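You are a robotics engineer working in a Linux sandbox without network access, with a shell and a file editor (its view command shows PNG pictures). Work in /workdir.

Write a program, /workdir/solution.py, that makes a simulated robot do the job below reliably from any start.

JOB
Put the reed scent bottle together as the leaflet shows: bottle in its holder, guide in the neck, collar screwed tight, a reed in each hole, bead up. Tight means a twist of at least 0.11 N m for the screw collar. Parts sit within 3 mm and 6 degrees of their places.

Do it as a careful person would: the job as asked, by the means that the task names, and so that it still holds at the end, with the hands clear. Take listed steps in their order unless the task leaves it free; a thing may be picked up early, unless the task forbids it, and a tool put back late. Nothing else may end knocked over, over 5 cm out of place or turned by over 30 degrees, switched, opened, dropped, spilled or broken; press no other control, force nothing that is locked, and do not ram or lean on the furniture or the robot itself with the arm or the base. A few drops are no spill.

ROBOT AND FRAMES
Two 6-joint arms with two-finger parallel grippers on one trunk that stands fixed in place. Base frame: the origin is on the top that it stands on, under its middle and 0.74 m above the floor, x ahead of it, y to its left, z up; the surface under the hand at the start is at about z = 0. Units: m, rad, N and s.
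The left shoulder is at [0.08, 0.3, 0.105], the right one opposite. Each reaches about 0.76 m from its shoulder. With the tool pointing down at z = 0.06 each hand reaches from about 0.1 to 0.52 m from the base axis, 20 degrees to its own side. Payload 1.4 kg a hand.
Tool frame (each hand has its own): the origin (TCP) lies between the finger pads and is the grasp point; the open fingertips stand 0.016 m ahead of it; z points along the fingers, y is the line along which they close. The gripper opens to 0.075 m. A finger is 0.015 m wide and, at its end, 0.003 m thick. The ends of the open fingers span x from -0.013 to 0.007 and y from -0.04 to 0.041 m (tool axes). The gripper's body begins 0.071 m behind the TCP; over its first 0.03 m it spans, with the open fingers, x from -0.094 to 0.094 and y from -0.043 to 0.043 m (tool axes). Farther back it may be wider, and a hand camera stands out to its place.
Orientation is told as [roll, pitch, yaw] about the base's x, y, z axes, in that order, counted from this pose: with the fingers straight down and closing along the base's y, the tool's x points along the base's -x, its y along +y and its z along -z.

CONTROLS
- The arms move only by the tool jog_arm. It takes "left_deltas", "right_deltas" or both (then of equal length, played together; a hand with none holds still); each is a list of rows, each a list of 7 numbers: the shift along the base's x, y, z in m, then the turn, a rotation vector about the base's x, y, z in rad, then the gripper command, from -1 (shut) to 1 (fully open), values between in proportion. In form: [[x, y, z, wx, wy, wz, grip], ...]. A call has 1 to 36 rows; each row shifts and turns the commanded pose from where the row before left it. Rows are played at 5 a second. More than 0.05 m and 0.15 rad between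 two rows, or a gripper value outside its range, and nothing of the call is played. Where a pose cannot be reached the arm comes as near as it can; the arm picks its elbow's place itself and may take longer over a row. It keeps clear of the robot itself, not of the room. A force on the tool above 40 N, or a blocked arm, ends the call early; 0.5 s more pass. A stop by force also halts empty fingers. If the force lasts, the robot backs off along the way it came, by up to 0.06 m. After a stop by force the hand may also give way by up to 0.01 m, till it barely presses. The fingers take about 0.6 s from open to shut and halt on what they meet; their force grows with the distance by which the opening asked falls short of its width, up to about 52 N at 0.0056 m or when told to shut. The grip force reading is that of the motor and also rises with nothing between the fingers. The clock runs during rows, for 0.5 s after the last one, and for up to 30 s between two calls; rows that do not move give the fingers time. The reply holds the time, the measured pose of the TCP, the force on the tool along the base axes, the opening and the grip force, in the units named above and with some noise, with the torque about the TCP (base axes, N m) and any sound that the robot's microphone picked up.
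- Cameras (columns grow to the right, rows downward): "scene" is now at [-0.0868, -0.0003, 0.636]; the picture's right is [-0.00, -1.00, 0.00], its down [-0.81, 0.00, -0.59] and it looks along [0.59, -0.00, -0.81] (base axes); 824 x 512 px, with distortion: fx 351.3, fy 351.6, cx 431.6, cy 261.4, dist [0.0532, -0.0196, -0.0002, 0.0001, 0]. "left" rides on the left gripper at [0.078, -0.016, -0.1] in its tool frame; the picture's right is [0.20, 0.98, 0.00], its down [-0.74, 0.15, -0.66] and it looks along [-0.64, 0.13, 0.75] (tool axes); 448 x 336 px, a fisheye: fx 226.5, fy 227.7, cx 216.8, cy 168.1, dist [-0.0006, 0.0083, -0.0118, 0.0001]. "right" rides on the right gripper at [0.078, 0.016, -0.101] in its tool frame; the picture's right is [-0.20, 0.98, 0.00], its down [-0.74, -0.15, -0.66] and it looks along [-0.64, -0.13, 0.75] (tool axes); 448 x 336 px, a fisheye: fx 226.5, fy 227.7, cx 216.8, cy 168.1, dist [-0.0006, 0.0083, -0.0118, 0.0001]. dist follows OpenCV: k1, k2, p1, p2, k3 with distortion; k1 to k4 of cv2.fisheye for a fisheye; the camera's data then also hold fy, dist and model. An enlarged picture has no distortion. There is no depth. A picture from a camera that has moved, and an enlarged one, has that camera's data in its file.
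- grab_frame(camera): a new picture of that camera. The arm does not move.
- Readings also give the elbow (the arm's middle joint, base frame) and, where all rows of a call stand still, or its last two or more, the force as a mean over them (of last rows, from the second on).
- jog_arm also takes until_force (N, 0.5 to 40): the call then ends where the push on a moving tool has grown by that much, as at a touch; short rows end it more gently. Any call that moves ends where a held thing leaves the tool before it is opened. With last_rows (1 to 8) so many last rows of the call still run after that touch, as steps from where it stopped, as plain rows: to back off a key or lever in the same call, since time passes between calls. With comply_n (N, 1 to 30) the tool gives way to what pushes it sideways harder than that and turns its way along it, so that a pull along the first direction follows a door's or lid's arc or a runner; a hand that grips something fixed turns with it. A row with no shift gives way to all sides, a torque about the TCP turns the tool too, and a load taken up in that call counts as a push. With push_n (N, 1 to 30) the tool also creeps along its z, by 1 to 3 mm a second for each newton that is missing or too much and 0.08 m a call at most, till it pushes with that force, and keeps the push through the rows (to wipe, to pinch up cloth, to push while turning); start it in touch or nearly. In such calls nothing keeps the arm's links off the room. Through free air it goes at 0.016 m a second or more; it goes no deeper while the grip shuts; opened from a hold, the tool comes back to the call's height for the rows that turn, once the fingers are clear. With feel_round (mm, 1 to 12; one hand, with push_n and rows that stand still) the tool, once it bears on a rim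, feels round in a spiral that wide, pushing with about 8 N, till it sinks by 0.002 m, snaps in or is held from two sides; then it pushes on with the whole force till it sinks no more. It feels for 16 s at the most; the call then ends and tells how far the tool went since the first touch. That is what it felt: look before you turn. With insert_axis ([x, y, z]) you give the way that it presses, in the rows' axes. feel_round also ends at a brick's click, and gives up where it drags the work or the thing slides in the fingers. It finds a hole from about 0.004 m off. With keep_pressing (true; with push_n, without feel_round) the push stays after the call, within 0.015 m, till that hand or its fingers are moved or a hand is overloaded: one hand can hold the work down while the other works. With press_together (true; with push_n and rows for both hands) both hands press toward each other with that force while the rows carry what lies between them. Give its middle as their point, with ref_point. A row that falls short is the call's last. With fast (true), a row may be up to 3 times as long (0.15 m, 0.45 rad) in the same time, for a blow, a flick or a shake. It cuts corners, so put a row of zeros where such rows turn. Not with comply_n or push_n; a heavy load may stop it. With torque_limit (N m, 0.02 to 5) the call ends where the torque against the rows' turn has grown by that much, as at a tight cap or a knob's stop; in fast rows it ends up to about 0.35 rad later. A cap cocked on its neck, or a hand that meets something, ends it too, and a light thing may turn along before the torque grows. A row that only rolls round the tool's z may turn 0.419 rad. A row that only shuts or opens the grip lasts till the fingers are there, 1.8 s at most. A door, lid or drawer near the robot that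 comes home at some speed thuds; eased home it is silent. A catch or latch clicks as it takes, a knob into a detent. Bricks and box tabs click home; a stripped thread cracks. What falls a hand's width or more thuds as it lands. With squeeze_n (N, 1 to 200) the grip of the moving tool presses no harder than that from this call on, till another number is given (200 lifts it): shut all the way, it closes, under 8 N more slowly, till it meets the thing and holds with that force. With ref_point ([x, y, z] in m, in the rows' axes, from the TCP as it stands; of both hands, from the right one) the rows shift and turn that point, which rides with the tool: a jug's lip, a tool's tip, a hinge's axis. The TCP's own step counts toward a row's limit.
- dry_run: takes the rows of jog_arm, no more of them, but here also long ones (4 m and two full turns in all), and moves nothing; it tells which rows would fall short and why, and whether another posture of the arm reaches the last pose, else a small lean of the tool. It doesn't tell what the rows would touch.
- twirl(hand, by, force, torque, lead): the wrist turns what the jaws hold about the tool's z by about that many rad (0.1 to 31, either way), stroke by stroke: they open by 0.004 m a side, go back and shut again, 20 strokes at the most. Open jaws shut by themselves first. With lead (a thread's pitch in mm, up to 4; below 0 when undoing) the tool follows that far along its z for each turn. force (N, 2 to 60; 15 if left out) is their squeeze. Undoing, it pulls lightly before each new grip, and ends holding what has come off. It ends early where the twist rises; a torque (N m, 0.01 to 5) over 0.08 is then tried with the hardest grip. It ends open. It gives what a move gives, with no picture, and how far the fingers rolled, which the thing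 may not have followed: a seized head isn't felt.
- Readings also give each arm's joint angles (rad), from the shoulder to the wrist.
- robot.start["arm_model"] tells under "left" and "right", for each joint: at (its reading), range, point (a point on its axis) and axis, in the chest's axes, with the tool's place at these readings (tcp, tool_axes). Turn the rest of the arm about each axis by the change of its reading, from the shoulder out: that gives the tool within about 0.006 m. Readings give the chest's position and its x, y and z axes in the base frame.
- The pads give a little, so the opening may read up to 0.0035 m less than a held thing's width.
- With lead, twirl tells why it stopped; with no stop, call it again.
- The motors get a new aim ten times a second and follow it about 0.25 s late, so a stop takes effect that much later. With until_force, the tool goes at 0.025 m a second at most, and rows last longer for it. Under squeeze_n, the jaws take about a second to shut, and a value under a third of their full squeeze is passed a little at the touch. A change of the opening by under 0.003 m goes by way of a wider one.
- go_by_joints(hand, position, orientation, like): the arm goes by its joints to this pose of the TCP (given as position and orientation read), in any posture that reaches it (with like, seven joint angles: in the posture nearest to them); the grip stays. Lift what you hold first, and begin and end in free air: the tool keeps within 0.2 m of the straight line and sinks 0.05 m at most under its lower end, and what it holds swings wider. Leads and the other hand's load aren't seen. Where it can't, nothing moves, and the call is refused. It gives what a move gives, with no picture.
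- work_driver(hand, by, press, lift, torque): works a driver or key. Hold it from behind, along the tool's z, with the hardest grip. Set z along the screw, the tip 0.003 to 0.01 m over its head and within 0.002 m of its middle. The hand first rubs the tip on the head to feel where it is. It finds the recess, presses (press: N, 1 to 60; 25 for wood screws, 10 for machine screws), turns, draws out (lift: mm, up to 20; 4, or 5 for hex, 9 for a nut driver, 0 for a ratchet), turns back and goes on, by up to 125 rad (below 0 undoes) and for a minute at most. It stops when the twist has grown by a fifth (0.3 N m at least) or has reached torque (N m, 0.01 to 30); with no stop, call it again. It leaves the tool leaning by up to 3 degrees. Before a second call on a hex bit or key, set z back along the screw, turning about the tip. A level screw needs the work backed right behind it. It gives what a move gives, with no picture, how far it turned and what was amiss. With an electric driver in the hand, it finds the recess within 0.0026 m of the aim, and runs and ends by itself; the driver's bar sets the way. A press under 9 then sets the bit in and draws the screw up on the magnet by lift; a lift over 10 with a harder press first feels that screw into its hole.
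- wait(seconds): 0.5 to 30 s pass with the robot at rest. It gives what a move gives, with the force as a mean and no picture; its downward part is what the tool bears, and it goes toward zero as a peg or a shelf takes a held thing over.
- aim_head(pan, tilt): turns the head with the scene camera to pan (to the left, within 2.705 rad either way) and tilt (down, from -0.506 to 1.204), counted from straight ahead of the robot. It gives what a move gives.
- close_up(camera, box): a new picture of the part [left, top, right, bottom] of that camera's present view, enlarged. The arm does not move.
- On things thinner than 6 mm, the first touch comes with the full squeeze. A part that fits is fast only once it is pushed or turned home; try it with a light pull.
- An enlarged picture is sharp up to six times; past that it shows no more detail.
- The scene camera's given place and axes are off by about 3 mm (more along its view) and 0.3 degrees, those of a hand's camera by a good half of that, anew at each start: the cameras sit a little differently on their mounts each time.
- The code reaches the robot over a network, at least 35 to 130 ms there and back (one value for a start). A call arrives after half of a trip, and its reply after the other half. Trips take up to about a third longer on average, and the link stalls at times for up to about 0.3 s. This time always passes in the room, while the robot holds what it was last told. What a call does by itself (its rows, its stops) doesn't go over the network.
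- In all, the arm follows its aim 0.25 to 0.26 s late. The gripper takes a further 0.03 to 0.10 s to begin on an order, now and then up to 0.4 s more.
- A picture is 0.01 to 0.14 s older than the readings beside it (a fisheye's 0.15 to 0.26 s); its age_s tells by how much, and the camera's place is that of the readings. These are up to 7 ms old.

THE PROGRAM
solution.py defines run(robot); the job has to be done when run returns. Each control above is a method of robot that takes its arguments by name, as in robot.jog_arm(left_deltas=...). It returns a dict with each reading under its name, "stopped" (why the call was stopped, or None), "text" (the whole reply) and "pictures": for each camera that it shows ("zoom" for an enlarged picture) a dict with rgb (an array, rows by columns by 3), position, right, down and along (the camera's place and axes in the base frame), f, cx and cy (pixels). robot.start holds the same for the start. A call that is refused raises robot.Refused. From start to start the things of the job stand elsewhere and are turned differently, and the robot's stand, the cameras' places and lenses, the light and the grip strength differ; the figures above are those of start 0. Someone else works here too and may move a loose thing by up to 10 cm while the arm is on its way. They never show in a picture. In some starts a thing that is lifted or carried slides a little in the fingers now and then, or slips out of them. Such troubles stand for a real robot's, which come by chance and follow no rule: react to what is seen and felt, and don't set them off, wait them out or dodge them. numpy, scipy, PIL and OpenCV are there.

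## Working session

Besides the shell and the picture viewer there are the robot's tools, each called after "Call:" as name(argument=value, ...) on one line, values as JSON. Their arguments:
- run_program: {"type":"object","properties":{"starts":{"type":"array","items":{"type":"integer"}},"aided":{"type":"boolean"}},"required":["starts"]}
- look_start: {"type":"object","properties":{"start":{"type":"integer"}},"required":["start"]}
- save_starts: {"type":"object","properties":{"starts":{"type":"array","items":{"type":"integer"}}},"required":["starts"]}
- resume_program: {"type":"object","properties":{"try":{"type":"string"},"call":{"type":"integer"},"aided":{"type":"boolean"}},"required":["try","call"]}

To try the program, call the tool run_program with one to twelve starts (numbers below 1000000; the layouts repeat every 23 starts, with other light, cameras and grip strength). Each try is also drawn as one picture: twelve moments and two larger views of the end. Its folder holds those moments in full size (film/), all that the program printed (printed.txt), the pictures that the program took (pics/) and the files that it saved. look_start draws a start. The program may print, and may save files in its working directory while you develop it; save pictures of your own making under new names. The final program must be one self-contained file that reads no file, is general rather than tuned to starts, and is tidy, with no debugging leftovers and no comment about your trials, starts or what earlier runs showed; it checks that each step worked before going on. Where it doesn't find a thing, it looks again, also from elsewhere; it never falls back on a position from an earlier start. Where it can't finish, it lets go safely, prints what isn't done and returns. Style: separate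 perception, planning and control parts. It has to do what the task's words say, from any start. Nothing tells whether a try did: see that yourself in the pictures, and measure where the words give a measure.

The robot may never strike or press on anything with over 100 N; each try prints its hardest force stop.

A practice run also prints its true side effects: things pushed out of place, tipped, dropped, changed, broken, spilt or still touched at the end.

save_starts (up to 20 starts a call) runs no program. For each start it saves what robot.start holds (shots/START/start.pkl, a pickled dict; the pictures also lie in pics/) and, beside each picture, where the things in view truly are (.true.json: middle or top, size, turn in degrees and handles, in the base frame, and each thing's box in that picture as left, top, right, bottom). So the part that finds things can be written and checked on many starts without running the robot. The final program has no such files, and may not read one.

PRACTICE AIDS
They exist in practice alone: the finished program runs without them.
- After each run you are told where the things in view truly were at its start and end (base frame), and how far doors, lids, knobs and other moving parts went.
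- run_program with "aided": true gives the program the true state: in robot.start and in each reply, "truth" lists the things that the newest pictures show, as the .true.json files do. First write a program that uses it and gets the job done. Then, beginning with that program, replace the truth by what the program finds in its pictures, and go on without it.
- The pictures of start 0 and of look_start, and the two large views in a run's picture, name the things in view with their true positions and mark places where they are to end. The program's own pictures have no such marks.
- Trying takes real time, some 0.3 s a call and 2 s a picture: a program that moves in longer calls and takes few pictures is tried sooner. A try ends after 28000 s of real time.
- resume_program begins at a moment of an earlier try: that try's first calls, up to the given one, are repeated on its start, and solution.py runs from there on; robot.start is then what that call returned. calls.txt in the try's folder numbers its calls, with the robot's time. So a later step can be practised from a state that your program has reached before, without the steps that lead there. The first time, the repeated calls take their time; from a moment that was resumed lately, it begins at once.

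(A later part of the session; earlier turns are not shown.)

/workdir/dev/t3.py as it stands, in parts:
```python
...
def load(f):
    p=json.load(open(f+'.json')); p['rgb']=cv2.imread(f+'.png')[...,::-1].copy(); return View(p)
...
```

```bash
cd /workdir; ls; ls src dev runs; cat src/a_geometry.py
```

```text
dev
pics
runs
shots
solution.py
src
start0
dev:
__pycache__
err.pkl
kin.py
lib.py
mont.py
sol.py
t1.py
t2.py
t3.py
t4.py
t5.py
t6.py
t7.py
t8.py
vis0.py

runs:
003_start6
004_start0
005_start0
005_start23
006_start5
007_start5

src:
a_geometry.py
b_perception.py
"""Puts a reed scent bottle together: bottle, guide, collar, then five reeds.

The arms' readings are a few millimetres and degrees off, so every part is
measured in pictures against a model of its shape, and each picture of a hand
camera also corrects the model of that arm.

Parts of this file: geometry and shapes, perception, planning, control, the job.
Lengths are in metres and angles in radians; poses are 4 x 4 matrices.
"""
import heapq
import itertools
from dataclasses import dataclass, field

import cv2
import numpy as np
from scipy.spatial.transform import Rotation

# =============================================================================
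# Geometry and shapes
# =============================================================================

X, Y, Z = np.eye(3)
DOWN = np.diag([-1.0, 1.0, -1.0])


class Trouble(Exception):
    """A step did not work out; the job may try it again."""


def rot(vector):
    return cv2.Rodrigues(np.asarray(vector, float).reshape(3))[0]


def rotvec(rotation):
    return Rotation.from_matrix(rotation).as_rotvec()


def pose(position=(0, 0, 0), rotation=np.eye(3)):
    matrix = np.eye(4)
    matrix[:3, :3], matrix[:3, 3] = rotation, position
    return matrix


def upright(position, yaw=0.0):
    return pose(position, rot(yaw * Z))


def inv(matrix):
    return pose(-matrix[:3, :3].T @ matrix[:3, 3], matrix[:3, :3].T)


def apply(matrix, points):
    return np.asarray(points) @ matrix[:3, :3].T + matrix[:3, 3]


def shifted(matrix, shift):
    return pose(shift) @ matrix


def twisted(matrix, twist, centre):
    """The pose turned about a point by twist[3:] and shifted by twist[:3]."""
    turn = rot(twist[3:])
    return pose(centre + twist[:3] - turn @ centre, turn) @ matrix


def twist_between(start, end, centre):
    step = end @ inv(start)
    return np.r_[apply(step, centre) - centre, rotvec(step[:3, :3])]


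def unit(vectors):
    return vectors / (np.linalg.norm(vectors, axis=-1, keepdims=True) + 1e-12)


def wrap(angle, period=2 * np.pi):
    return (angle + period / 2) % period - period / 2


def heading(angle):
    return np.array([np.cos(angle), np.sin(angle), 0.0])


def azimuth(vector):
    return np.arctan2(vector[1], vector[0])


def lean_of(matrix):
    return np.arccos(np.clip(matrix[2, 2], -1, 1))


def spread(across, up, lean, yaw):
    """Covariance of a twist, from its standard deviations."""
    return np.diag(np.square([across, across, up, lean, lean, yaw]))


@dataclass(frozen=True)
class Prism:
    """A rounded rectangle swept along z; a cylinder where it has no straight sides."""
    radius: float
    bottom: float
    top: float
    half_x: float = 0.0
    half_y: float = 0.0

    def distance(self, points):
        x = np.abs(points[..., 0]) - self.half_x
        y = np.abs(points[..., 1]) - self.half_y
        side = np.hypot(np.maximum(x, 0), np.maximum(y, 0)) - self.radius
        ends = np.maximum(self.bottom - points[..., 2], points[..., 2] - self.top)
        return np.hypot(np.maximum(side, 0), np.maximum(ends, 0)) + np.minimum(np.maximum(side, ends), 0)


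# How the inside of an edge differs from its outside, as weights on a view's
# channels: brightness, warmth, yellowness and the faint tint of the glass.
BRIGHTER = (1.0, 0, 0, 0)
DARKER = (-1.0, 0, 0, 0)
WARMER = (0, 2.0, 0, 0)
COOLER = (0, -2.0, 0, 0)
WOODEN = (0, 1.0, 1.0, 0)
PALE = (0.5, 1.0, 0, 0)
TINTED = (0, 0, 0, 2.0)


@dataclass(frozen=True)
class Ring:
    """A level edge; side tells which part of it shows: 'all', 'near' or 'far'."""
    radius: float
    z: float
    contrast: tuple
    side: str = 'all'
    half_x: float = 0.0
    half_y: float = 0.0
    centre: tuple = (0.0, 0.0)
    sunken: bool = False


@dataclass(frozen=True)
class Shape:
    """A thing's body, the contrast of each prism's outline and its other edges."""
    name: str
    prisms: tuple
    outlines: tuple
    rings: tuple = ()
    period: float = 0.0         # turn after which it looks the same; 0 for a round thing
    colour: tuple = (0, 0, 0)   # brightness, warmth and yellowness over the table's

    @property
    def height(self):
        return max(prism.top for prism in self.prisms)

    @property
    def reach(self):
        return max(np.hypot(p.half_x, p.half_y) + p.radius for p in self.prisms)

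    def distance(self, points):
        return np.min([prism.distance(points) for prism in self.prisms], axis=0)


@dataclass
class Thing:
    shape: Shape
    pose: np.ndarray = field(repr=False)

    @property
    def position(self):
        return self.pose[:3, 3]

    @property
    def middle(self):
        return apply(self.pose, self.shape.height / 2 * Z)

    @property
    def yaw(self):
        return azimuth(self.pose[:3, 0])

    def distance(self, points):
        return self.shape.distance(apply(inv(self.pose), points))


REED_COUNT = 5
REED_PITCH = 0.034          # between the holes of the rack
REED_LENGTH = 0.161
BEAD_MIDDLE = 0.1535        # above the reed's tip
RACK_FLOOR = 0.008
SOCKET_FLOOR = 0.012
BOTTLE_FLOOR = 0.005
GUIDE_FLANGE = (0.0095, 0.012)
HOLES = np.array([0.01045 * heading(k * 2 * np.pi / REED_COUNT) + 0.022 * Z for k in range(REED_COUNT)])
LEAFLET_LEAN = 0.52

HOLDER = Shape(
    'holder', (Prism(0.010, 0, 0.032, 0.050, 0.050),), (PALE,),
    (Ring(0.010, 0.032, BRIGHTER, 'near', 0.050, 0.050),
     Ring(0.003, 0.0303, DARKER, 'all', 0.0227, 0.0227, sunken=True)),
    np.pi / 2, (0.56, 0.31, 0.05))
BOTTLE = Shape(
    'bottle', (Prism(0.0045, 0, 0.070, 0.0205, 0.0205), Prism(0.018, 0.070, 0.088)), (TINTED, TINTED),
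    (), np.pi / 2, (0.08, 0.29, 0.24))
GUIDE = Shape(
    'guide', (Prism(0.0138, 0, GUIDE_FLANGE[0]), Prism(0.0185, *GUIDE_FLANGE), Prism(0.0155, GUIDE_FLANGE[1], 0.022)),
    (None, PALE, None),
    (Ring(0.0155, 0.022, BRIGHTER),)
    + tuple(Ring(0.00427, 0.022, DARKER, centre=tuple(hole[:2])) for hole in HOLES)
    + tuple(Ring(0.0026, 0.0204, DARKER, 'far', centre=tuple(hole[:2]), sunken=True) for hole in HOLES),
    2 * np.pi / REED_COUNT, (0.55, 0.28, 0.02))
COLLAR = Shape(
    'collar', (Prism(0.02445, 0.001, 0.0174), Prism(0.0229, 0.0174, 0.019)), (WARMER, WARMER),
    (Ring(0.02445, 0.0174, BRIGHTER, 'near'), Ring(0.0162, 0.019, DARKER, 'far'), Ring(0.0162, 0.019, COOLER, 'near')),
    0.0, (-0.25, 0.52, 0.22))
RACK = Shape(
    'rack', (Prism(0.005, 0, 0.044, 0.085, 0.025),), (WOODEN,),
    (Ring(0.005, 0.044, BRIGHTER, 'near', 0.085, 0.025),), np.pi, (0.25, 0.44, 0.30))
REED = Shape(
    'reed', (Prism(0.002, 0, 0.147), Prism(0.0055, 0.147, 0.159), Prism(0.0035, 0.159, REED_LENGTH)),
    (DARKER, WOODEN, WOODEN), (), 0.0, (0.3, 0.44, 0.30))
LEAFLET = Shape('leaflet', (Prism(0.002, 0, 0.303, 0.0, 0.208),), (WARMER,), (), 2 * np.pi, (0.5, 0.31, 0.07))
```

```bash
cd /workdir; cat src/b_perception.py
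```

```text
# =============================================================================
# Perception
# =============================================================================

class View:
    """A picture with its camera; colours are counted from those of the table."""

    def __init__(self, picture, table=None):
        self.rgb = np.asarray(picture['rgb'])
        self.size = np.array(self.rgb.shape[1::-1])
        left, _, right = np.linalg.svd(np.c_[picture['right'], picture['down'], picture['along']])
        self.pose = pose(picture['position'], left @ right)
        self.focal = np.array([picture['f'], picture.get('fy', picture['f'])])
        self.centre = np.array([picture['cx'], picture['cy']])
        self.dist = np.array(picture.get('dist', np.zeros(5)), float)
        self.fisheye = picture.get('model') == 'fisheye'
        self.balls = np.zeros((0, 4))       # the robot's body, which hides things

        smooth = cv2.GaussianBlur(self.rgb.astype(np.float32), (0, 0), 0.6) + 6
        red, green, blue = np.log(smooth).transpose(2, 0, 1)
        colours = np.dstack([np.log(smooth.mean(2)), red - green, green - blue])
        self.table = self._table_colour(colours) if table is None else table
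        colours -= self.table
        colours[..., 1:] = cv2.GaussianBlur(colours[..., 1:], (0, 0), 0.7)
        self.channels = np.dstack([colours, np.clip(colours[..., 1:], 0.0, 0.13).sum(2)])

    @staticmethod
    def _table_colour(colours):
        flat = colours[::3, ::3].reshape(-1, 3)
        flat = flat[flat[:, 0] > np.percentile(flat[:, 0], 20)]
        return np.median(flat[flat[:, 1] < np.percentile(flat[:, 1], 5) + 0.08], axis=0)

    @property
    def eye(self):
        return self.pose[:3, 3]

    def project(self, points):
        local, k = apply(inv(self.pose), points), self.dist
        across = np.linalg.norm(local[..., :2], axis=-1, keepdims=True) + 1e-12
        if self.fisheye:
            r = np.arctan2(across, local[..., 2:])
            r = r * np.polyval([k[3], k[2], k[1], k[0], 1], r * r)
        else:
            r = across / np.maximum(local[..., 2:], 1e-3)
            r = r * np.polyval([k[1], k[0], 1], np.minimum(r * r, 2.5))
        return local[..., :2] / across * r * self.focal + self.centre

    def rays(self, pixels):
        matrix = np.array([[self.focal[0], 0, self.centre[0]], [0, self.focal[1], self.centre[1]], [0, 0, 1]])
        undistort = cv2.fisheye.undistortPoints if self.fisheye else cv2.undistortPoints
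        flat = undistort(np.asarray(pixels, float).reshape(-1, 1, 2), matrix, self.dist).reshape(-1, 2)
        return unit(np.c_[flat, np.ones(len(flat))] @ self.pose[:3, :3].T)

    def at_height(self, pixels, z):
        rays = self.rays(pixels)
        return self.eye + rays * (z - self.eye[2]) / np.minimum(rays[:, 2:], -1e-3)

    def slopes(self, points):
        """Pixels moved per metre along each base axis, as an n x 2 x 3 array."""
        return np.stack([self.project(points + 1e-5 * axis) - self.project(points) for axis in (X, Y, Z)], -1) / 1e-5

    def scale(self, point):
        return np.sqrt(np.prod(np.linalg.svd(self.slopes(point), compute_uv=False)))

    def sample(self, pixels):
        grid = np.float32(pixels).reshape(len(pixels), -1, 2)
        values = cv2.remap(self.channels, grid[..., 0], grid[..., 1], cv2.INTER_CUBIC, borderMode=cv2.BORDER_REPLICATE)
        return values.reshape(*pixels.shape[:-1], -1)

    def shows(self, points, others=()):
        """Which points lie in the picture, hidden neither by the robot nor by other things."""
        pixels = self.project(points)
        shown = np.all((pixels > 3) & (pixels < self.size - 4), axis=1)
        way = self.eye - points
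        length, way = np.linalg.norm(way, axis=1), unit(way)
        balls = self.balls[np.linalg.norm(self.balls[:, :3] - self.eye, axis=1) > self.balls[:, 3] + 0.02]
        offsets = balls[None, :, :3] - points[:, None]
        along = np.clip(np.einsum('nbk,nk->nb', offsets, way), 0, length[:, None])
        shown &= np.all(np.linalg.norm(offsets - along[..., None] * way[:, None], axis=2) > balls[:, 3] + 0.001, axis=1)
        marched = points[:, None] + np.arange(0.003, 0.15, 0.002)[:, None] * way[:, None]
        for other in others:
            shown &= other.distance(marched).min(1) > 0.0007
        return shown


@dataclass
class Edges:
    """Points on edges, in their thing's frame, with the way along and out of each."""
    points: np.ndarray
    along: np.ndarray
    outward: np.ndarray
    contrast: np.ndarray

    def __getitem__(self, keep):
        return Edges(self.points[keep], self.along[keep], self.outward[keep], self.contrast[keep])

    @staticmethod
    def of(points, along, outward, contrast):
        return Edges(points, *(np.broadcast_to(part, (len(points), np.shape(part)[-1]))
                               for part in (along, outward, contrast)))

    @staticmethod
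    def joined(parts):
        return Edges(*(np.vstack(column) for column in zip(*(vars(part).values() for part in parts))))

    def moved(self, matrix):
        turn = matrix[:3, :3].T
        return Edges(apply(matrix, self.points), self.along @ turn, self.outward @ turn, self.contrast)


def ring_edges(ring, step):
    if ring.half_x == ring.half_y == 0:
        angles = np.linspace(0, 2 * np.pi, max(12, int(2 * np.pi * ring.radius / step)), endpoint=False)
        outward = np.array([heading(angle) for angle in angles])
        points = ring.radius * outward
    else:
        sides = [(normal, normal * (depth + ring.radius) + np.cross(Z, normal) * offset)
                 for normal, depth, half in ((X, ring.half_x, ring.half_y), (-X, ring.half_x, ring.half_y),
                                             (Y, ring.half_y, ring.half_x), (-Y, ring.half_y, ring.half_x))
                 for offset in np.arange(step / 2 - half, half, step)]
        outward, points = np.array(sides).transpose(1, 0, 2)
    return Edges.of(points + [*ring.centre, ring.z], np.cross(Z, outward), outward, ring.contrast)


def side_edges(prism, contrast, eye, step):
    """The two upright lines along which a prism's side turns away from the eye."""
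    lines = []
    for turn in (1, -1):
        corners = np.array([[i * prism.half_x, j * prism.half_y, 0] for i in (1, -1) for j in (1, -1)])
        ways = (eye - corners) * [1, 1, 0]
        offsets = np.arccos(np.clip(prism.radius / np.linalg.norm(ways, axis=1), 0, 1))
        normals = np.array([heading(azimuth(way) + turn * offset) for way, offset in zip(ways, offsets)])
        k = np.argmax((corners * normals).sum(1))
        heights = np.arange(prism.bottom + min(step, 0.002), prism.top - 0.001, step)
        lines.append(Edges.of(corners[k] + prism.radius * normals[k] + heights[:, None] * Z, Z, normals[k], contrast))
    return lines


def shape_edges(shape, eye):
    """The edges of a shape that show from a point given in its frame."""
    step = np.clip(shape.reach / 12, 0.0016, 0.012)
    depths = np.geomspace(0.0004, 2 * shape.reach + shape.height, 36)

    def is_free(points, both_ways):
        steps = np.r_[-depths, 0, depths] if both_ways else depths
        return shape.distance(points[:, None] + steps[:, None] * unit(eye - points)[:, None]).min(1) > 0

    found = []
    for prism, contrast in zip(shape.prisms, shape.outlines):
        if contrast is None:
            continue
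        rims = [ring_edges(Ring(prism.radius, z, contrast, 'all', prism.half_x, prism.half_y), step)
                for z in (prism.bottom, prism.top)]
        edges = Edges.joined(rims + side_edges(prism, contrast, eye, step))
        across = unit(np.cross(edges.along, eye - edges.points))
        ahead, behind = (is_free(edges.points + sign * 0.00025 * across, True) for sign in (1, -1))
        edges.outward = np.where(ahead[:, None], across, -across)
        found.append(edges[ahead != behind])
    for ring in shape.rings:
        edges = ring_edges(ring, step)
        way = unit(eye - edges.points)
        facing = (edges.outward * way).sum(1)
        keep = {'all': facing < 2, 'near': facing > 0.15, 'far': facing < -0.05}[ring.side] & (way[:, 2] > 0.2)
        keep &= facing < way[:, 2] if ring.sunken else is_free(edges.points + 0.0003 * (edges.outward + Z), False)
        found.append(edges[keep])
    return Edges.joined(found)


def edges_in_view(view, things, others=()):
    """The edges of some things that a view should show, in the base frame."""
    parts = []
    for thing in things:
        edges = shape_edges(thing.shape, apply(inv(thing.pose), view.eye)).moved(thing.pose)
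        hiding = [other for other in (*things, *others) if other is not thing]
        parts.append(edges[view.shows(edges.points, hiding)])
    return Edges.joined(parts)


def inward_normals(view, edges):
    slopes = view.slopes(edges.points)
    normals = unit(np.einsum('nij,nj->ni', slopes, edges.along))[:, ::-1] * [1, -1]
    return normals * -np.sign(np.einsum('nij,nj,ni->n', slopes, edges.outward, normals))[:, None]


def best_shift(view, edges, covariance):
    """The shift in the picture, likely under a 2 x 2 covariance, at which the edges match best."""
    pixels, normals = view.project(edges.points), inward_normals(view, edges)
    blur = np.clip(np.ptp(pixels, axis=0).max() / 90, 0.8, 3.0)
    span = int(min(3.5 * np.sqrt(np.linalg.eigvalsh(covariance).max()), 150)) + 2
    smooth = cv2.GaussianBlur(view.channels, (0, 0), blur)
    slopes = {}
    score = np.zeros((2 * span + 1, 2 * span + 1), np.float32)
    stride = max(1, len(pixels) // 150)
    for (u, v), normal, contrast in zip(np.int32(pixels.round())[::stride], normals[::stride], edges.contrast[::stride]):
        key = tuple(contrast)
        if key not in slopes:
            slopes[key] = [np.pad(g * 2.5 * blur, span) for g in np.gradient(smooth @ np.float32(contrast))[::-1]]
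        if 0 <= u < view.size[0] and 0 <= v < view.size[1]:
            gu, gv = (g[v:v + 2 * span + 1, u:u + 2 * span + 1] for g in slopes[key])
            across, along = normal[0] * gu + normal[1] * gv, normal[1] * gu - normal[0] * gv
            score += np.clip(across - 0.7 * np.abs(along), 0, 0.15)
    score /= 0.15 * len(pixels[::stride])
    shifts = np.dstack(np.meshgrid(*[np.arange(-span, span + 1)] * 2))
    score -= 0.008 * np.einsum('vui,ij,vuj->vu', shifts, np.linalg.inv(covariance + np.eye(2)), shifts)
    return shifts.reshape(-1, 2)[score.argmax()], score.max(), blur


def nearest_edges(view, edges, width):
    """For each edge point: its inward normal, and the offset and strength of the step found along it."""
    pixels, normals = view.project(edges.points), inward_normals(view, edges)
    offsets = np.arange(-width - 2, width + 2.01, 0.5)
    sideways = np.array([-1.0, 0, 1])[:, None] * (normals[:, ::-1] * [1, -1])[:, None, None]
    grid = pixels[:, None, None] + offsets[:, None, None] * normals[:, None, None] + sideways
    profile = np.einsum('ntc,nc->nt', view.sample(grid).mean(2), edges.contrast)
    steps, offsets = profile[:, 5:] - profile[:, :-5], offsets[:-5] + 1.25
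    inner = steps[:, 1:-1]
    peaks = np.where((inner >= steps[:, :-2]) & (inner >= steps[:, 2:]), np.maximum(inner, 0), 0)
    k = np.argmax(np.sqrt(peaks) * np.exp(-0.5 * (offsets[1:-1] / width) ** 2), axis=1)
    rows = np.arange(len(k))
    before, peak, after = steps[rows, k], steps[rows, k + 1], steps[rows, k + 2]
    fine = np.clip(0.5 * (before - after) / np.minimum(before - 2 * peak + after, -1e-9), -1, 1)
    return normals, offsets[k + 1] + 0.5 * fine, peaks[rows, k]


@dataclass
class Fit:
    """How things have to be moved, as a twist about a centre, to match the pictures."""
    twist: np.ndarray
    centre: np.ndarray
    information: np.ndarray
    quality: float      # share of the expected edges that were found

    def moved(self, matrix):
        return twisted(matrix, self.twist, self.centre)


NO_FIT = Fit(np.zeros(6), np.zeros(3), np.zeros((6, 6)), 0.0)


def twist_slopes(view, points, centre):
    """Pixels moved per unit of a twist about a centre, as an n x 2 x 6 array."""
    slopes = view.slopes(points)
    return np.concatenate([slopes, np.cross((points - centre)[:, None], slopes)], axis=2)


def fit_edges(views, edges_of, centre, prior, search=True):
    """Moves a rigid set of edges onto those of the pictures.

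    edges_of(view, step) gives the edges that show after a rigid step.
    """
    twist, blur = np.zeros(6), 1.0
    step_of = lambda: twisted(np.eye(4), twist, centre)
    if search:
        rows, shifts = [], []
        for view in views:
            edges = edges_of(view, step_of())
            if len(edges.points) < 12:
                return NO_FIT
            rows.append(twist_slopes(view, edges.points, centre).mean(0))
            shift, _, blur = best_shift(view, edges, rows[-1] @ prior @ rows[-1].T)
            shifts.append(shift)
        rows, shifts = np.vstack(rows), np.concatenate(shifts)
        twist = prior @ rows.T @ np.linalg.solve(rows @ prior @ rows.T + 0.25 * np.eye(len(rows)), shifts)

    firmness = np.linalg.inv(prior)
    for stage, width in enumerate((3.0 * blur + 1, 3.0 * blur + 1, 2.0 * blur + 1, blur + 1.5, 2.0, 2.0)):
        if stage in (0, 2, 4):
            shown = [edges_of(view, step_of()).moved(inv(step_of())) for view in views]
            if min(len(edges.points) for edges in shown) < 12:
                return NO_FIT
        rows, offsets, found, noise = [], [], [], []
        for view, edges in zip(views, shown):
            edges = edges.moved(step_of())
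            normals, offset, strength = nearest_edges(view, edges, width)
            rows.append(np.einsum('ni,nij->nj', normals, twist_slopes(view, edges.points, centre + twist[:3])))
            offsets.append(offset)
            found.append(strength > 0.035)
            noise.append(np.full(len(offset), np.hypot(0.3, 0.00012 * view.scale(centre))))
        rows, offsets, found, noise = map(np.concatenate, (rows, offsets, found, noise))
        change, tolerance = np.zeros(6), np.maximum(1.5 * noise, 0.25 * width)
        for _ in range(6):
            misses = offsets - rows @ change
            weights = found / (1 + (misses / tolerance) ** 2) ** 2 / (2.5 * noise) ** 2
            information = rows.T @ (weights[:, None] * rows)
            change = np.linalg.solve(information + firmness, rows.T @ (weights * offsets) - firmness @ twist)
        twist = twist + change
    return Fit(twist, centre, information, np.mean(found & (np.abs(offsets - rows @ change) < 2.5 * noise)))


def fit_things(views, things, prior, others=(), search=True):
    """Fits things that are fixed to each other; the twist is about the first one's middle."""
    def edges_of(view, step):
        return edges_in_view(view, [Thing(thing.shape, step @ thing.pose) for thing in things], others)
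    return fit_edges(views, edges_of, things[0].middle, prior, search)


def fit_any_yaw(view, thing, prior, others=(), tries=6):
    """Fits a thing of unknown yaw. Gives it as found, and the fit's quality."""
    best = thing, 0.0
    for yaw in np.arange(tries if thing.shape.period else 1) * thing.shape.period / tries:
        turned = Thing(thing.shape, thing.pose @ upright(np.zeros(3), yaw))
        fit = fit_things([view], [turned], prior, others)
        if fit.quality > best[1]:
            best = Thing(thing.shape, fit.moved(turned.pose)), fit.quality
    return best


def likeness(view, colour):
    """How much each pixel has a colour, from 0 to 1."""
    return np.exp(-0.5 * np.square((view.channels[..., :3] - colour) / [0.35, 0.06, 0.07]).sum(2))


def on_table(points):
    return (points[..., 0] > -0.08) & (points[..., 0] < 0.72) & (np.abs(points[..., 1]) < 0.66)


def candidates(view, shape, count=4):
    """Places where a blob of a thing's colour and size stands out from the table, the likeliest first."""
    cell = 0.003
    grid = np.dstack([*np.meshgrid(np.arange(-0.08, 0.72, cell), np.arange(-0.66, 0.66, cell), indexing='ij')])
    grid = np.dstack([grid, np.full(grid.shape[:2], 0.7 * shape.height)])
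    pixels = np.float32(view.project(grid))
    from_above = lambda image: cv2.remap(np.float32(image), pixels[..., 0], pixels[..., 1], cv2.INTER_LINEAR)
    like, table = from_above(likeness(view, shape.colour)), from_above(np.abs(view.channels[..., 1]) < 0.1)
    size = max(shape.reach, shape.height / 2) / cell
    inner, outer = (cv2.GaussianBlur(like, (0, 0), factor * size) for factor in (0.5, 1.3))
    score = (inner - outer) * (0.15 + cv2.GaussianBlur(table, (0, 0), 1.3 * size))
    places = []
    for _ in range(count):
        i, j = np.unravel_index(score.argmax(), score.shape)
        if score[i, j] < 0.015:
            break
        places.append(grid[i, j] * [1, 1, 0])
        cv2.circle(score, (int(j), int(i)), int(1.5 * size), 0, -1)
    return places


def find_leaflet(view):
    """The leaning board whose foot and lower sides stand out best from the table, or None."""
    half = LEAFLET.prisms[0].half_y
    foot = np.linspace(-half, half, 24)[:, None] * Y
    sides = [sign * half * Y + np.linspace(0.01, 0.11, 6)[:, None] * Z for sign in (1, -1)]
    inward = np.vstack([np.tile(way, (count, 1)) for way, count in ((Z, 24), (-Y, 6), (Y, 6))])
    outline = np.vstack([foot, *sides])
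    places = np.array([[x, y, 0] for x in np.arange(0.25, 0.68, 0.006) for y in np.arange(-0.45, 0.45, 0.012)])
    best = 0.4, None
    for yaw in np.arange(-0.6, 0.61, 0.04):
        turn = rot(yaw * Z) @ rot(LEAFLET_LEAN * Y)
        inside, outside = (view.sample(view.project(places[:, None] + (outline + depth * inward) @ turn.T))
                           for depth in (0.008, -0.014))
        score = np.mean((inside[..., 1] > 0.2) & (inside[..., 0] > 0.1) & (outside[..., 1] < 0.13), axis=1)
        if score.max() > best[0]:
            best = score.max(), Thing(LEAFLET, pose(places[score.argmax()], turn))
    return best[1]


def reeds_in_rack(view, rack, others=()):
    """The reeds that stand in the rack, each leaning as its bead shows."""
    slots = [Thing(REED, upright(apply(rack.pose, [(k - (REED_COUNT - 1) / 2) * REED_PITCH, 0, RACK_FLOOR])))
             for k in range(REED_COUNT)]
    reeds = []
    for reed in slots:
        def edges_of(view, step):
            return edges_in_view(view, [Thing(REED, step @ reed.pose)], [rack, *others])
        fit = fit_edges([view], edges_of, reed.position + 0.025 * Z, spread(0.0008, 0.001, 0.022, 1e-4))
        if fit.quality > 0.45:
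            reeds.append(Thing(REED, fit.moved(reed.pose)))
    return reeds
```

```bash
cd /workdir; cat dev/kin.py; cat dev/lib.py; cat dev/mont.py; cat dev/t8.py
```

```text
import numpy as np, cv2
from scipy.spatial.transform import Rotation
X,Y,Z=np.eye(3)
DOWN=np.diag([-1.,1,-1])
def rot(v): return cv2.Rodrigues(np.asarray(v,float).reshape(3))[0]
def rotvec(R): return Rotation.from_matrix(R).as_rotvec()
def pose(p=(0,0,0),R=np.eye(3)):
    T=np.eye(4); T[:3,:3]=R; T[:3,3]=p; return T
def inv(T): return pose(-T[:3,:3].T@T[:3,3],T[:3,:3].T)
def apply(T,P): return np.asarray(P)@T[:3,:3].T+T[:3,3]
def wrap(a,period=2*np.pi): return (a+period/2)%period-period/2
def from_rpy(o): return rot(o[2]*Z)@rot(o[1]*Y)@rot(o[0]*X)@DOWN
def to_rpy(R): return Rotation.from_matrix(R@DOWN).as_euler('xyz')
BASE={'left':np.array([.06,.3,.105]),'right':np.array([.06,-.3,.105])}
UP,FORE,BEND,WR=.264,.25225,.2402,.074
TOOL=np.array([.044,0,.1663])
LO=np.array([-2.58,-1.536,.035,-1.536,-1.536,-2.059]); HI=np.array([2.58,2.059,3.054,1.536,1.536,2.059])
def joints(r,h):
    q=np.array(r[h+'_joint angles']); s=1 if h=='left' else -1
    return np.array([-s*q[0],q[1],q[3],q[4],s*(q[5]-np.pi/2),s*q[6]])
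def native(a,h):
    s=1 if h=='left' else -1
    return [-s*a[0],a[1],0,a[2],a[3],s*a[4]+np.pi/2,s*a[5]]
def chain(a,h):
    R0=rot(a[0]*Z); p0=BASE[h]; p1=p0+R0@[.02,0,0]
    p2=p1+UP*R0@[np.sin(a[1]),0,np.cos(a[1])]
    f=a[1]+a[2]-BEND
    p3=p2+FORE*R0@[np.sin(f),0,np.cos(f)]
    R3=R0@rot((a[1]+a[2]+a[3]-np.pi)*Y); p4=p3-WR*R3[:,2]
    R4=R3@rot(a[4]*X); R=R4@rot(a[5]*Z)@DOWN
    return np.array([p0,p1,p2,p3,p4,p4]),np.array([Z,R0[:,1],R0[:,1],R0[:,1],R3[:,0],R4[:,2]]),pose(p4+R@TOOL,R)
def fk(a,h): return chain(a,h)[2]
def jac(a,h):
    P,A,T=chain(a,h); return np.vstack([np.cross(A,T[:3,3]-P).T,A.T])
def ik(T,h,back=False):
    W=T[:3,3]-T[:3,:3]@TOOL-BASE[h]
    a0=np.arctan2(W[1],W[0]); r=np.hypot(W[0],W[1])
    if back: a0=wrap(a0+np.pi); r=-r
    M=rot(-a0*Z)@T[:3,:3]@DOWN
    phi=np.arctan2(M[0,2],M[2,2]); a4=-np.arcsin(np.clip(M[1,2],-1,1)); a5=np.arctan2(M[1,0],M[1,1])
    x=r-.02+WR*np.sin(phi); z=W[2]+WR*np.cos(phi); d=np.hypot(x,z)
    c=(d*d-UP*UP-FORE*FORE)/(2*UP*FORE)
    if abs(c)>1: return None
    b=np.arccos(c); a1=np.arctan2(x,z)-np.arctan2(FORE*np.sin(b),UP+FORE*np.cos(b)); a2=b+BEND
    return np.array([a0,a1,a2,phi+np.pi-a1-a2,a4,a5])
def margin(a): return -1 if a is None else min((a-LO).min(),(HI-a).min())
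def read_pose(r,h): return pose(r[h+'_position'],from_rpy(r[h+'_orientation']))
import glob, sys, pickle, json, time
import numpy as np
np.set_printoptions(precision=2,suppress=True,linewidth=200)
sys.path.insert(0,'/workdir/dev')
from mont import mont
open('/workdir/dev/sol.py','w').write(''.join(open(f).read() for f in sorted(glob.glob('/workdir/src/[a-z]_*.py'))))
from sol import *
import sol
NAMES={'bottle holder':HOLDER,'diffuser bottle':BOTTLE,'reed guide':GUIDE,'screw collar':COLLAR,'reed rack':RACK}
STARTS=list(range(27))+[28,29,31]
def truth_of(i):
    th={}
    for j in (i,i%23,i%23+23):
      for c in ('scene','left','right'):
        try:
            for x in json.load(open(f'/workdir/shots/{j}/pics/000_{c}.true.json'))['things']: th.setdefault(x['name'],x)
        except FileNotFoundError: pass
    return th
def true_thing(t): return Thing(NAMES[t['name']],upright(np.array(t['centre'])*[1,1,0],np.radians(t['yaw']+(36 if t['name']=='reed guide' else 0))))
def overlay(v,edges=None,scale=1,im=None,gamma=.7):
    if im is None: im=cv2.resize(np.ascontiguousarray((255*(v.rgb[...,::-1]/255.)**gamma).astype(np.uint8)),None,fx=scale,fy=scale,interpolation=cv2.INTER_CUBIC)
    if edges is not None and len(edges.points):
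        n,o,s=nearest_edges(v,edges,2.0)
        for p,oo,ss in zip(v.project(edges.points),o,s):
            cv2.circle(im,tuple(np.int32(((p+.5)*scale-.5)*16)),13,(0,255,0) if ss>.035 and abs(oo)<1.1 else (0,0,255),-1,cv2.LINE_AA,4)
    return im
import sys, cv2, numpy as np
def mont(files,out,cols=2,scale=1.0):
    ims=[cv2.imread(f) if isinstance(f,str) else f for f in files]
    ims=[cv2.resize(i,None,fx=scale,fy=scale,interpolation=cv2.INTER_AREA if scale<1 else cv2.INTER_CUBIC) for i in ims]
    h=max(i.shape[0] for i in ims); w=max(i.shape[1] for i in ims)
    rows=(len(ims)+cols-1)//cols
    M=np.zeros((rows*h,cols*w,3),np.uint8)
    for k,i in enumerate(ims):
        M[k//cols*h:k//cols*h+i.shape[0],k%cols*w:k%cols*w+i.shape[1]]=i
    cv2.imwrite(out,M)
if __name__=='__main__':
    mont(sys.argv[4:],sys.argv[1],int(sys.argv[2]),float(sys.argv[3]))
from lib import *
ims=[]
for i in STARTS:
    s=pickle.load(open(f'/workdir/shots/{i}/start.pkl','rb')); v=View(s['pictures']['scene']); th=truth_of(i); out=[]; t0=time.time()
    for n,sh in NAMES.items():
        c=candidates(v,sh)
        if n not in th: out.append(f'{sh.name} ?'); continue
        d=[np.linalg.norm(p[:2]-th[n]['centre'][:2]) for p in c]
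        k=int(np.argmin(d)) if d else -1
        out.append(f'{sh.name} {k}/{len(c)} {min(d+[1])*1000:3.0f}')
    L=find_leaflet(v); t=th.get('leaflet')
    if L is not None and t is not None:
        T=upright(np.array(t['centre'])*[1,1,0],np.radians(t['yaw']+90)); out.append('leaflet %s %.0f'%(np.round(apply(inv(T),L.position)[:2]*1000),np.degrees(L.yaw)-t['yaw']-90))
    else: out.append(str(L is not None))
    print(i,' | '.join(out),'%.1fs'%(time.time()-t0))
```

```bash
cd /workdir; cat solution.py | head -80; ls runs/005_start0 runs/005_start0/pics | head -60
```

```text
import sys; sys.path.insert(0,'/workdir/dev')
from vis0 import *
import pickle
def run(robot):
    log=[]; h='left'
    cmd=[ik(read_pose(robot.start,h),h)]
    def goj(h,T):
        b=ik(T,h); n=int(np.abs(b-cmd[0]).max()/.06)+2; Ts=[fk(x,h) for x in np.linspace(cmd[0],b,n)]; cmd[0]=b
        rows=[list(B[:3,3]-A[:3,3])+list(rotvec(B[:3,:3]@A[:3,:3].T))+[1] for A,B in zip(Ts,Ts[1:])]
        for k in range(0,len(rows),36): r=robot.jog_arm(left_deltas=rows[k:k+36]); print(r['stopped'])
        r=robot.wait(seconds=1.5); print(np.round(joints(r,h)-b,2)); return r
    goj(h,pose([.38,.29,.25],rot(-.7*Y)@DOWN))
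    robot.aim_head(pan=.5,tilt=.8)
    v=View(robot.grab_frame(camera='scene')['pictures']['scene']); eye=v.T[:3,3]
    rng=np.random.default_rng(0)
    for name,ax in (('y',1),('x',0)):
        best=None
        for k in range(20000):
            p=rng.uniform([.2,-.05,.15],[.4,.2,.35]); d=eye-p; d/=np.linalg.norm(d); d*=rng.choice([-1,1]); u=np.cross(d,rng.normal(size=3)); u/=np.linalg.norm(u)
            R=np.c_[np.cross(d,u),d,u] if ax==1 else np.c_[d,np.cross(u,d),u]
            T=pose(p,R); a=ik(T,h)
            if margin(a)>.1 and (best is None or abs(a[4])+abs(u@(BASE[h]-p)+.4)<best[0]): best=(abs(a[4])+abs(u@(BASE[h]-p)+.4),T)
        T=best[1]; r=goj(h,T)
        for g in (1,-1):
            robot.jog_arm(left_deltas=[[0]*6+[g]]); r=robot.wait(seconds=.5)
            for c,rad in ((apply(T,[0,0,-.09]),.15),(apply(T,[0,0,-.02]),.06))[(g<0):]:
                uv=v.project(c); s=rad*v.f[0]/np.linalg.norm(c-eye)
                log.append((name,g,r,robot.close_up(camera='scene',box=[int(x) for x in np.r_[uv-s,uv+s]])['pictures']['zoom']))
    goj(h,pose([.25,.1,.17],rot(-.8*Z)@rot(-.2*Y)@DOWN))
    for g in (-1,-.6,1):
        robot.jog_arm(left_deltas=[[0]*6+[g]]); r=robot.wait(seconds=.5)
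        log.append(('own',g,r,robot.close_up(camera='left',box=[130,80,310,220])['pictures']['zoom']))
    pickle.dump(log,open('log.pkl','wb'))
runs/005_start0:
calls.txt
film
film.png
log.pkl
pics
printed.txt
solution.py

runs/005_start0/pics:
000_left.json
000_left.png
000_right.json
000_right.png
000_scene.json
000_scene.png
008_scene.json
008_scene.png
009_zoom.json
009_zoom.png
010_zoom.json
010_zoom.png
011_zoom.json
011_zoom.png
012_zoom.json
012_zoom.png
013_zoom.json
013_zoom.png
016_left.json
016_left.png
022_left.json
022_left.png
028_left.json
028_left.png
032_left.json
032_left.png
035_left.json
035_left.png
041_left.json
041_left.png
047_left.json
047_left.png
051_left.json
051_left.png
054_left.json
054_left.png
060_left.json
060_left.png
066_left.json
066_left.png
070_left.json
070_left.png
073_left.json
073_left.png
079_left.json
079_left.png
084_left.json
084_left.png
088_left.json
088_left.png
```

View /workdir/start0/pics/000_scene.png

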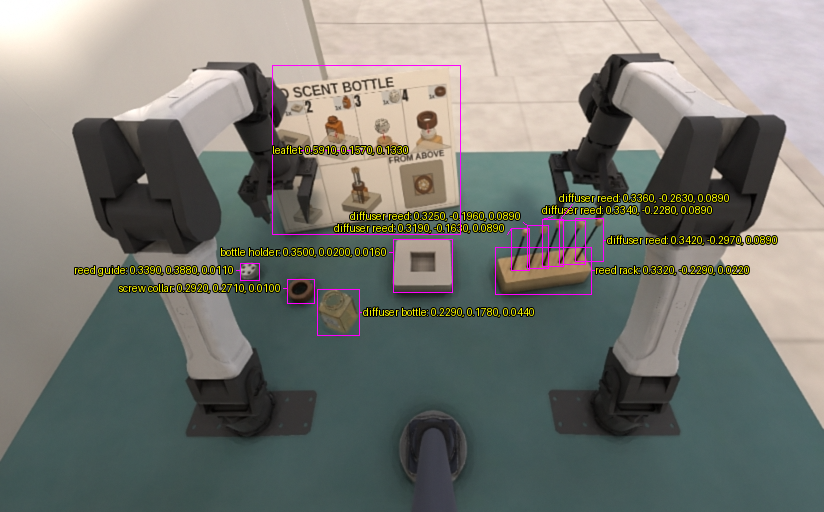

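```bash
cd /workdir; cat > dev/t9.py <<'EOF'
from lib import *
for s in (0,23):
    start,log=pickle.load(open(f'/workdir/runs/005_start{s}/log.pkl','rb'))
    print([ (e['kind'] if isinstance(e,dict) else e[0]) for e in log])
    print(type(log[0]), log[0].keys() if isinstance(log[0],dict) else len(log[0]))
    print(log[-1].keys() if isinstance(log[-1],dict) else len(log[-1]))
    print(start['truth'])
    break
EOF
python3 dev/t9.py
```

```text
['scene', 'zoom bottle holder', 'zoom diffuser bottle', 'zoom reed guide', 'zoom screw collar', 'zoom reed rack', 'go', 'wait', 'view', 'jog', 'jog', 'go', 'wait', 'view', 'jog', 'jog', 'go', 'wait', 'view', 'jog', 'jog', 'view', 'go', 'wait', 'view', 'jog', 'jog', 'go', 'wait', 'view', 'jog', 'jog', 'go', 'wait', 'view', 'jog', 'jog', 'view', 'go', 'wait', 'view', 'jog', 'jog', 'go', 'wait', 'view', 'jog', 'jog', 'go', 'wait', 'view', 'jog', 'jog', 'view', 'go', 'wait', 'view', 'jog', 'jog', 'go', 'wait', 'view', 'jog', 'go', 'wait', 'view', 'jog', 'jog', 'view', 'go', 'wait', 'view', 'jog', 'jog', 'go', 'wait', 'view', 'jog', 'jog', 'go', 'wait', 'view', 'jog', 'jog', 'go', 'wait', 'view', 'jog', 'jog', 'go', 'wait', 'view', 'jog', 'jog', 'view', 'go', 'wait', 'view', 'jog', 'jog', 'go', 'wait', 'view', 'jog', 'jog', 'go', 'wait', 'view', 'jog', 'jog', 'view', 'go', 'wait', 'view', 'jog', 'go', 'wait', 'view', 'jog', 'jog', 'go', 'wait', 'view', 'jog', 'jog', 'view', 'go', 'wait', 'view', 'jog', 'jog', 'go', 'wait', 'view', 'jog', 'jog', 'go', 'wait', 'view', 'jog', 'jog', 'view', 'go', 'wait', 'view', 'jog', 'jog', 'go', 'wait', 'view', 'jog', 'jog']
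<class 'dict'> dict_keys(['kind', 'r'])
dict_keys(['kind', 'r', 'h', 'cmd'])
[{'name': 'diffuser bottle', 'centre': [0.229, 0.178, 0.044], 'size': [0.05, 0.05, 0.088], 'yaw': -113.0, 'tilt': 0, 'foot_top_z': [0.0, 0.088]}, {'name': 'reed guide', 'centre': [0.339, 0.388, 0.011], 'size': [0.037, 0.037, 0.022], 'yaw': 103.0, 'tilt': 0, 'foot_top_z': [0.0, 0.022]}, {'name': 'diffuser reed', 'centre': [0.319, -0.163, 0.089], 'size': [0.011, 0.011, 0.161], 'yaw': -80.0, 'tilt': 1, 'foot_top_z': [0.008, 0.169]}, {'name': 'diffuser reed', 'centre': [0.325, -0.196, 0.089], 'size': [0.011, 0.011, 0.161], 'yaw': -80.0, 'tilt': 1, 'foot_top_z': [0.008, 0.169]}, {'name': 'diffuser reed', 'centre': [0.334, -0.228, 0.089], 'size': [0.011, 0.011, 0.161], 'yaw': -65.0, 'tilt': 2, 'foot_top_z': [0.008, 0.169]}, {'name': 'diffuser reed', 'centre': [0.336, -0.263, 0.089], 'size': [0.011, 0.011, 0.161], 'yaw': -80.0, 'tilt': 1, 'foot_top_z': [0.008, 0.169]}, {'name': 'diffuser reed', 'centre': [0.342, -0.297, 0.089], 'size': [0.011, 0.011, 0.161], 'yaw': -80.0, 'tilt': 1, 'foot_top_z': [0.008, 0.169]}, {'name': 'screw collar', 'centre': [0.292, 0.271, 0.01], 'size': [0.049, 0.049, 0.019], 'yaw': 110.0, 'tilt': 0, 'foot_top_z': [0.0, 0.019]}, {'name': 'reed rack', 'centre': [0.332, -0.229, 0.022], 'size': [0.18, 0.06, 0.044], 'yaw': -80.0, 'tilt': 0, 'foot_top_z': [0.0, 0.044]}, {'name': 'leaflet', 'centre': [0.591, 0.157, 0.133], 'size': [0.42, 0.193, 0.265], 'yaw': -77.0, 'tilt': 0, 'foot_top_z': [0.0, 0.265]}, {'name': 'bottle holder', 'centre': [0.35, 0.02, 0.016], 'size': [0.12, 0.12, 0.032], 'yaw': -90.0, 'tilt': 0, 'foot_top_z': [0.0, 0.032]}]
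```

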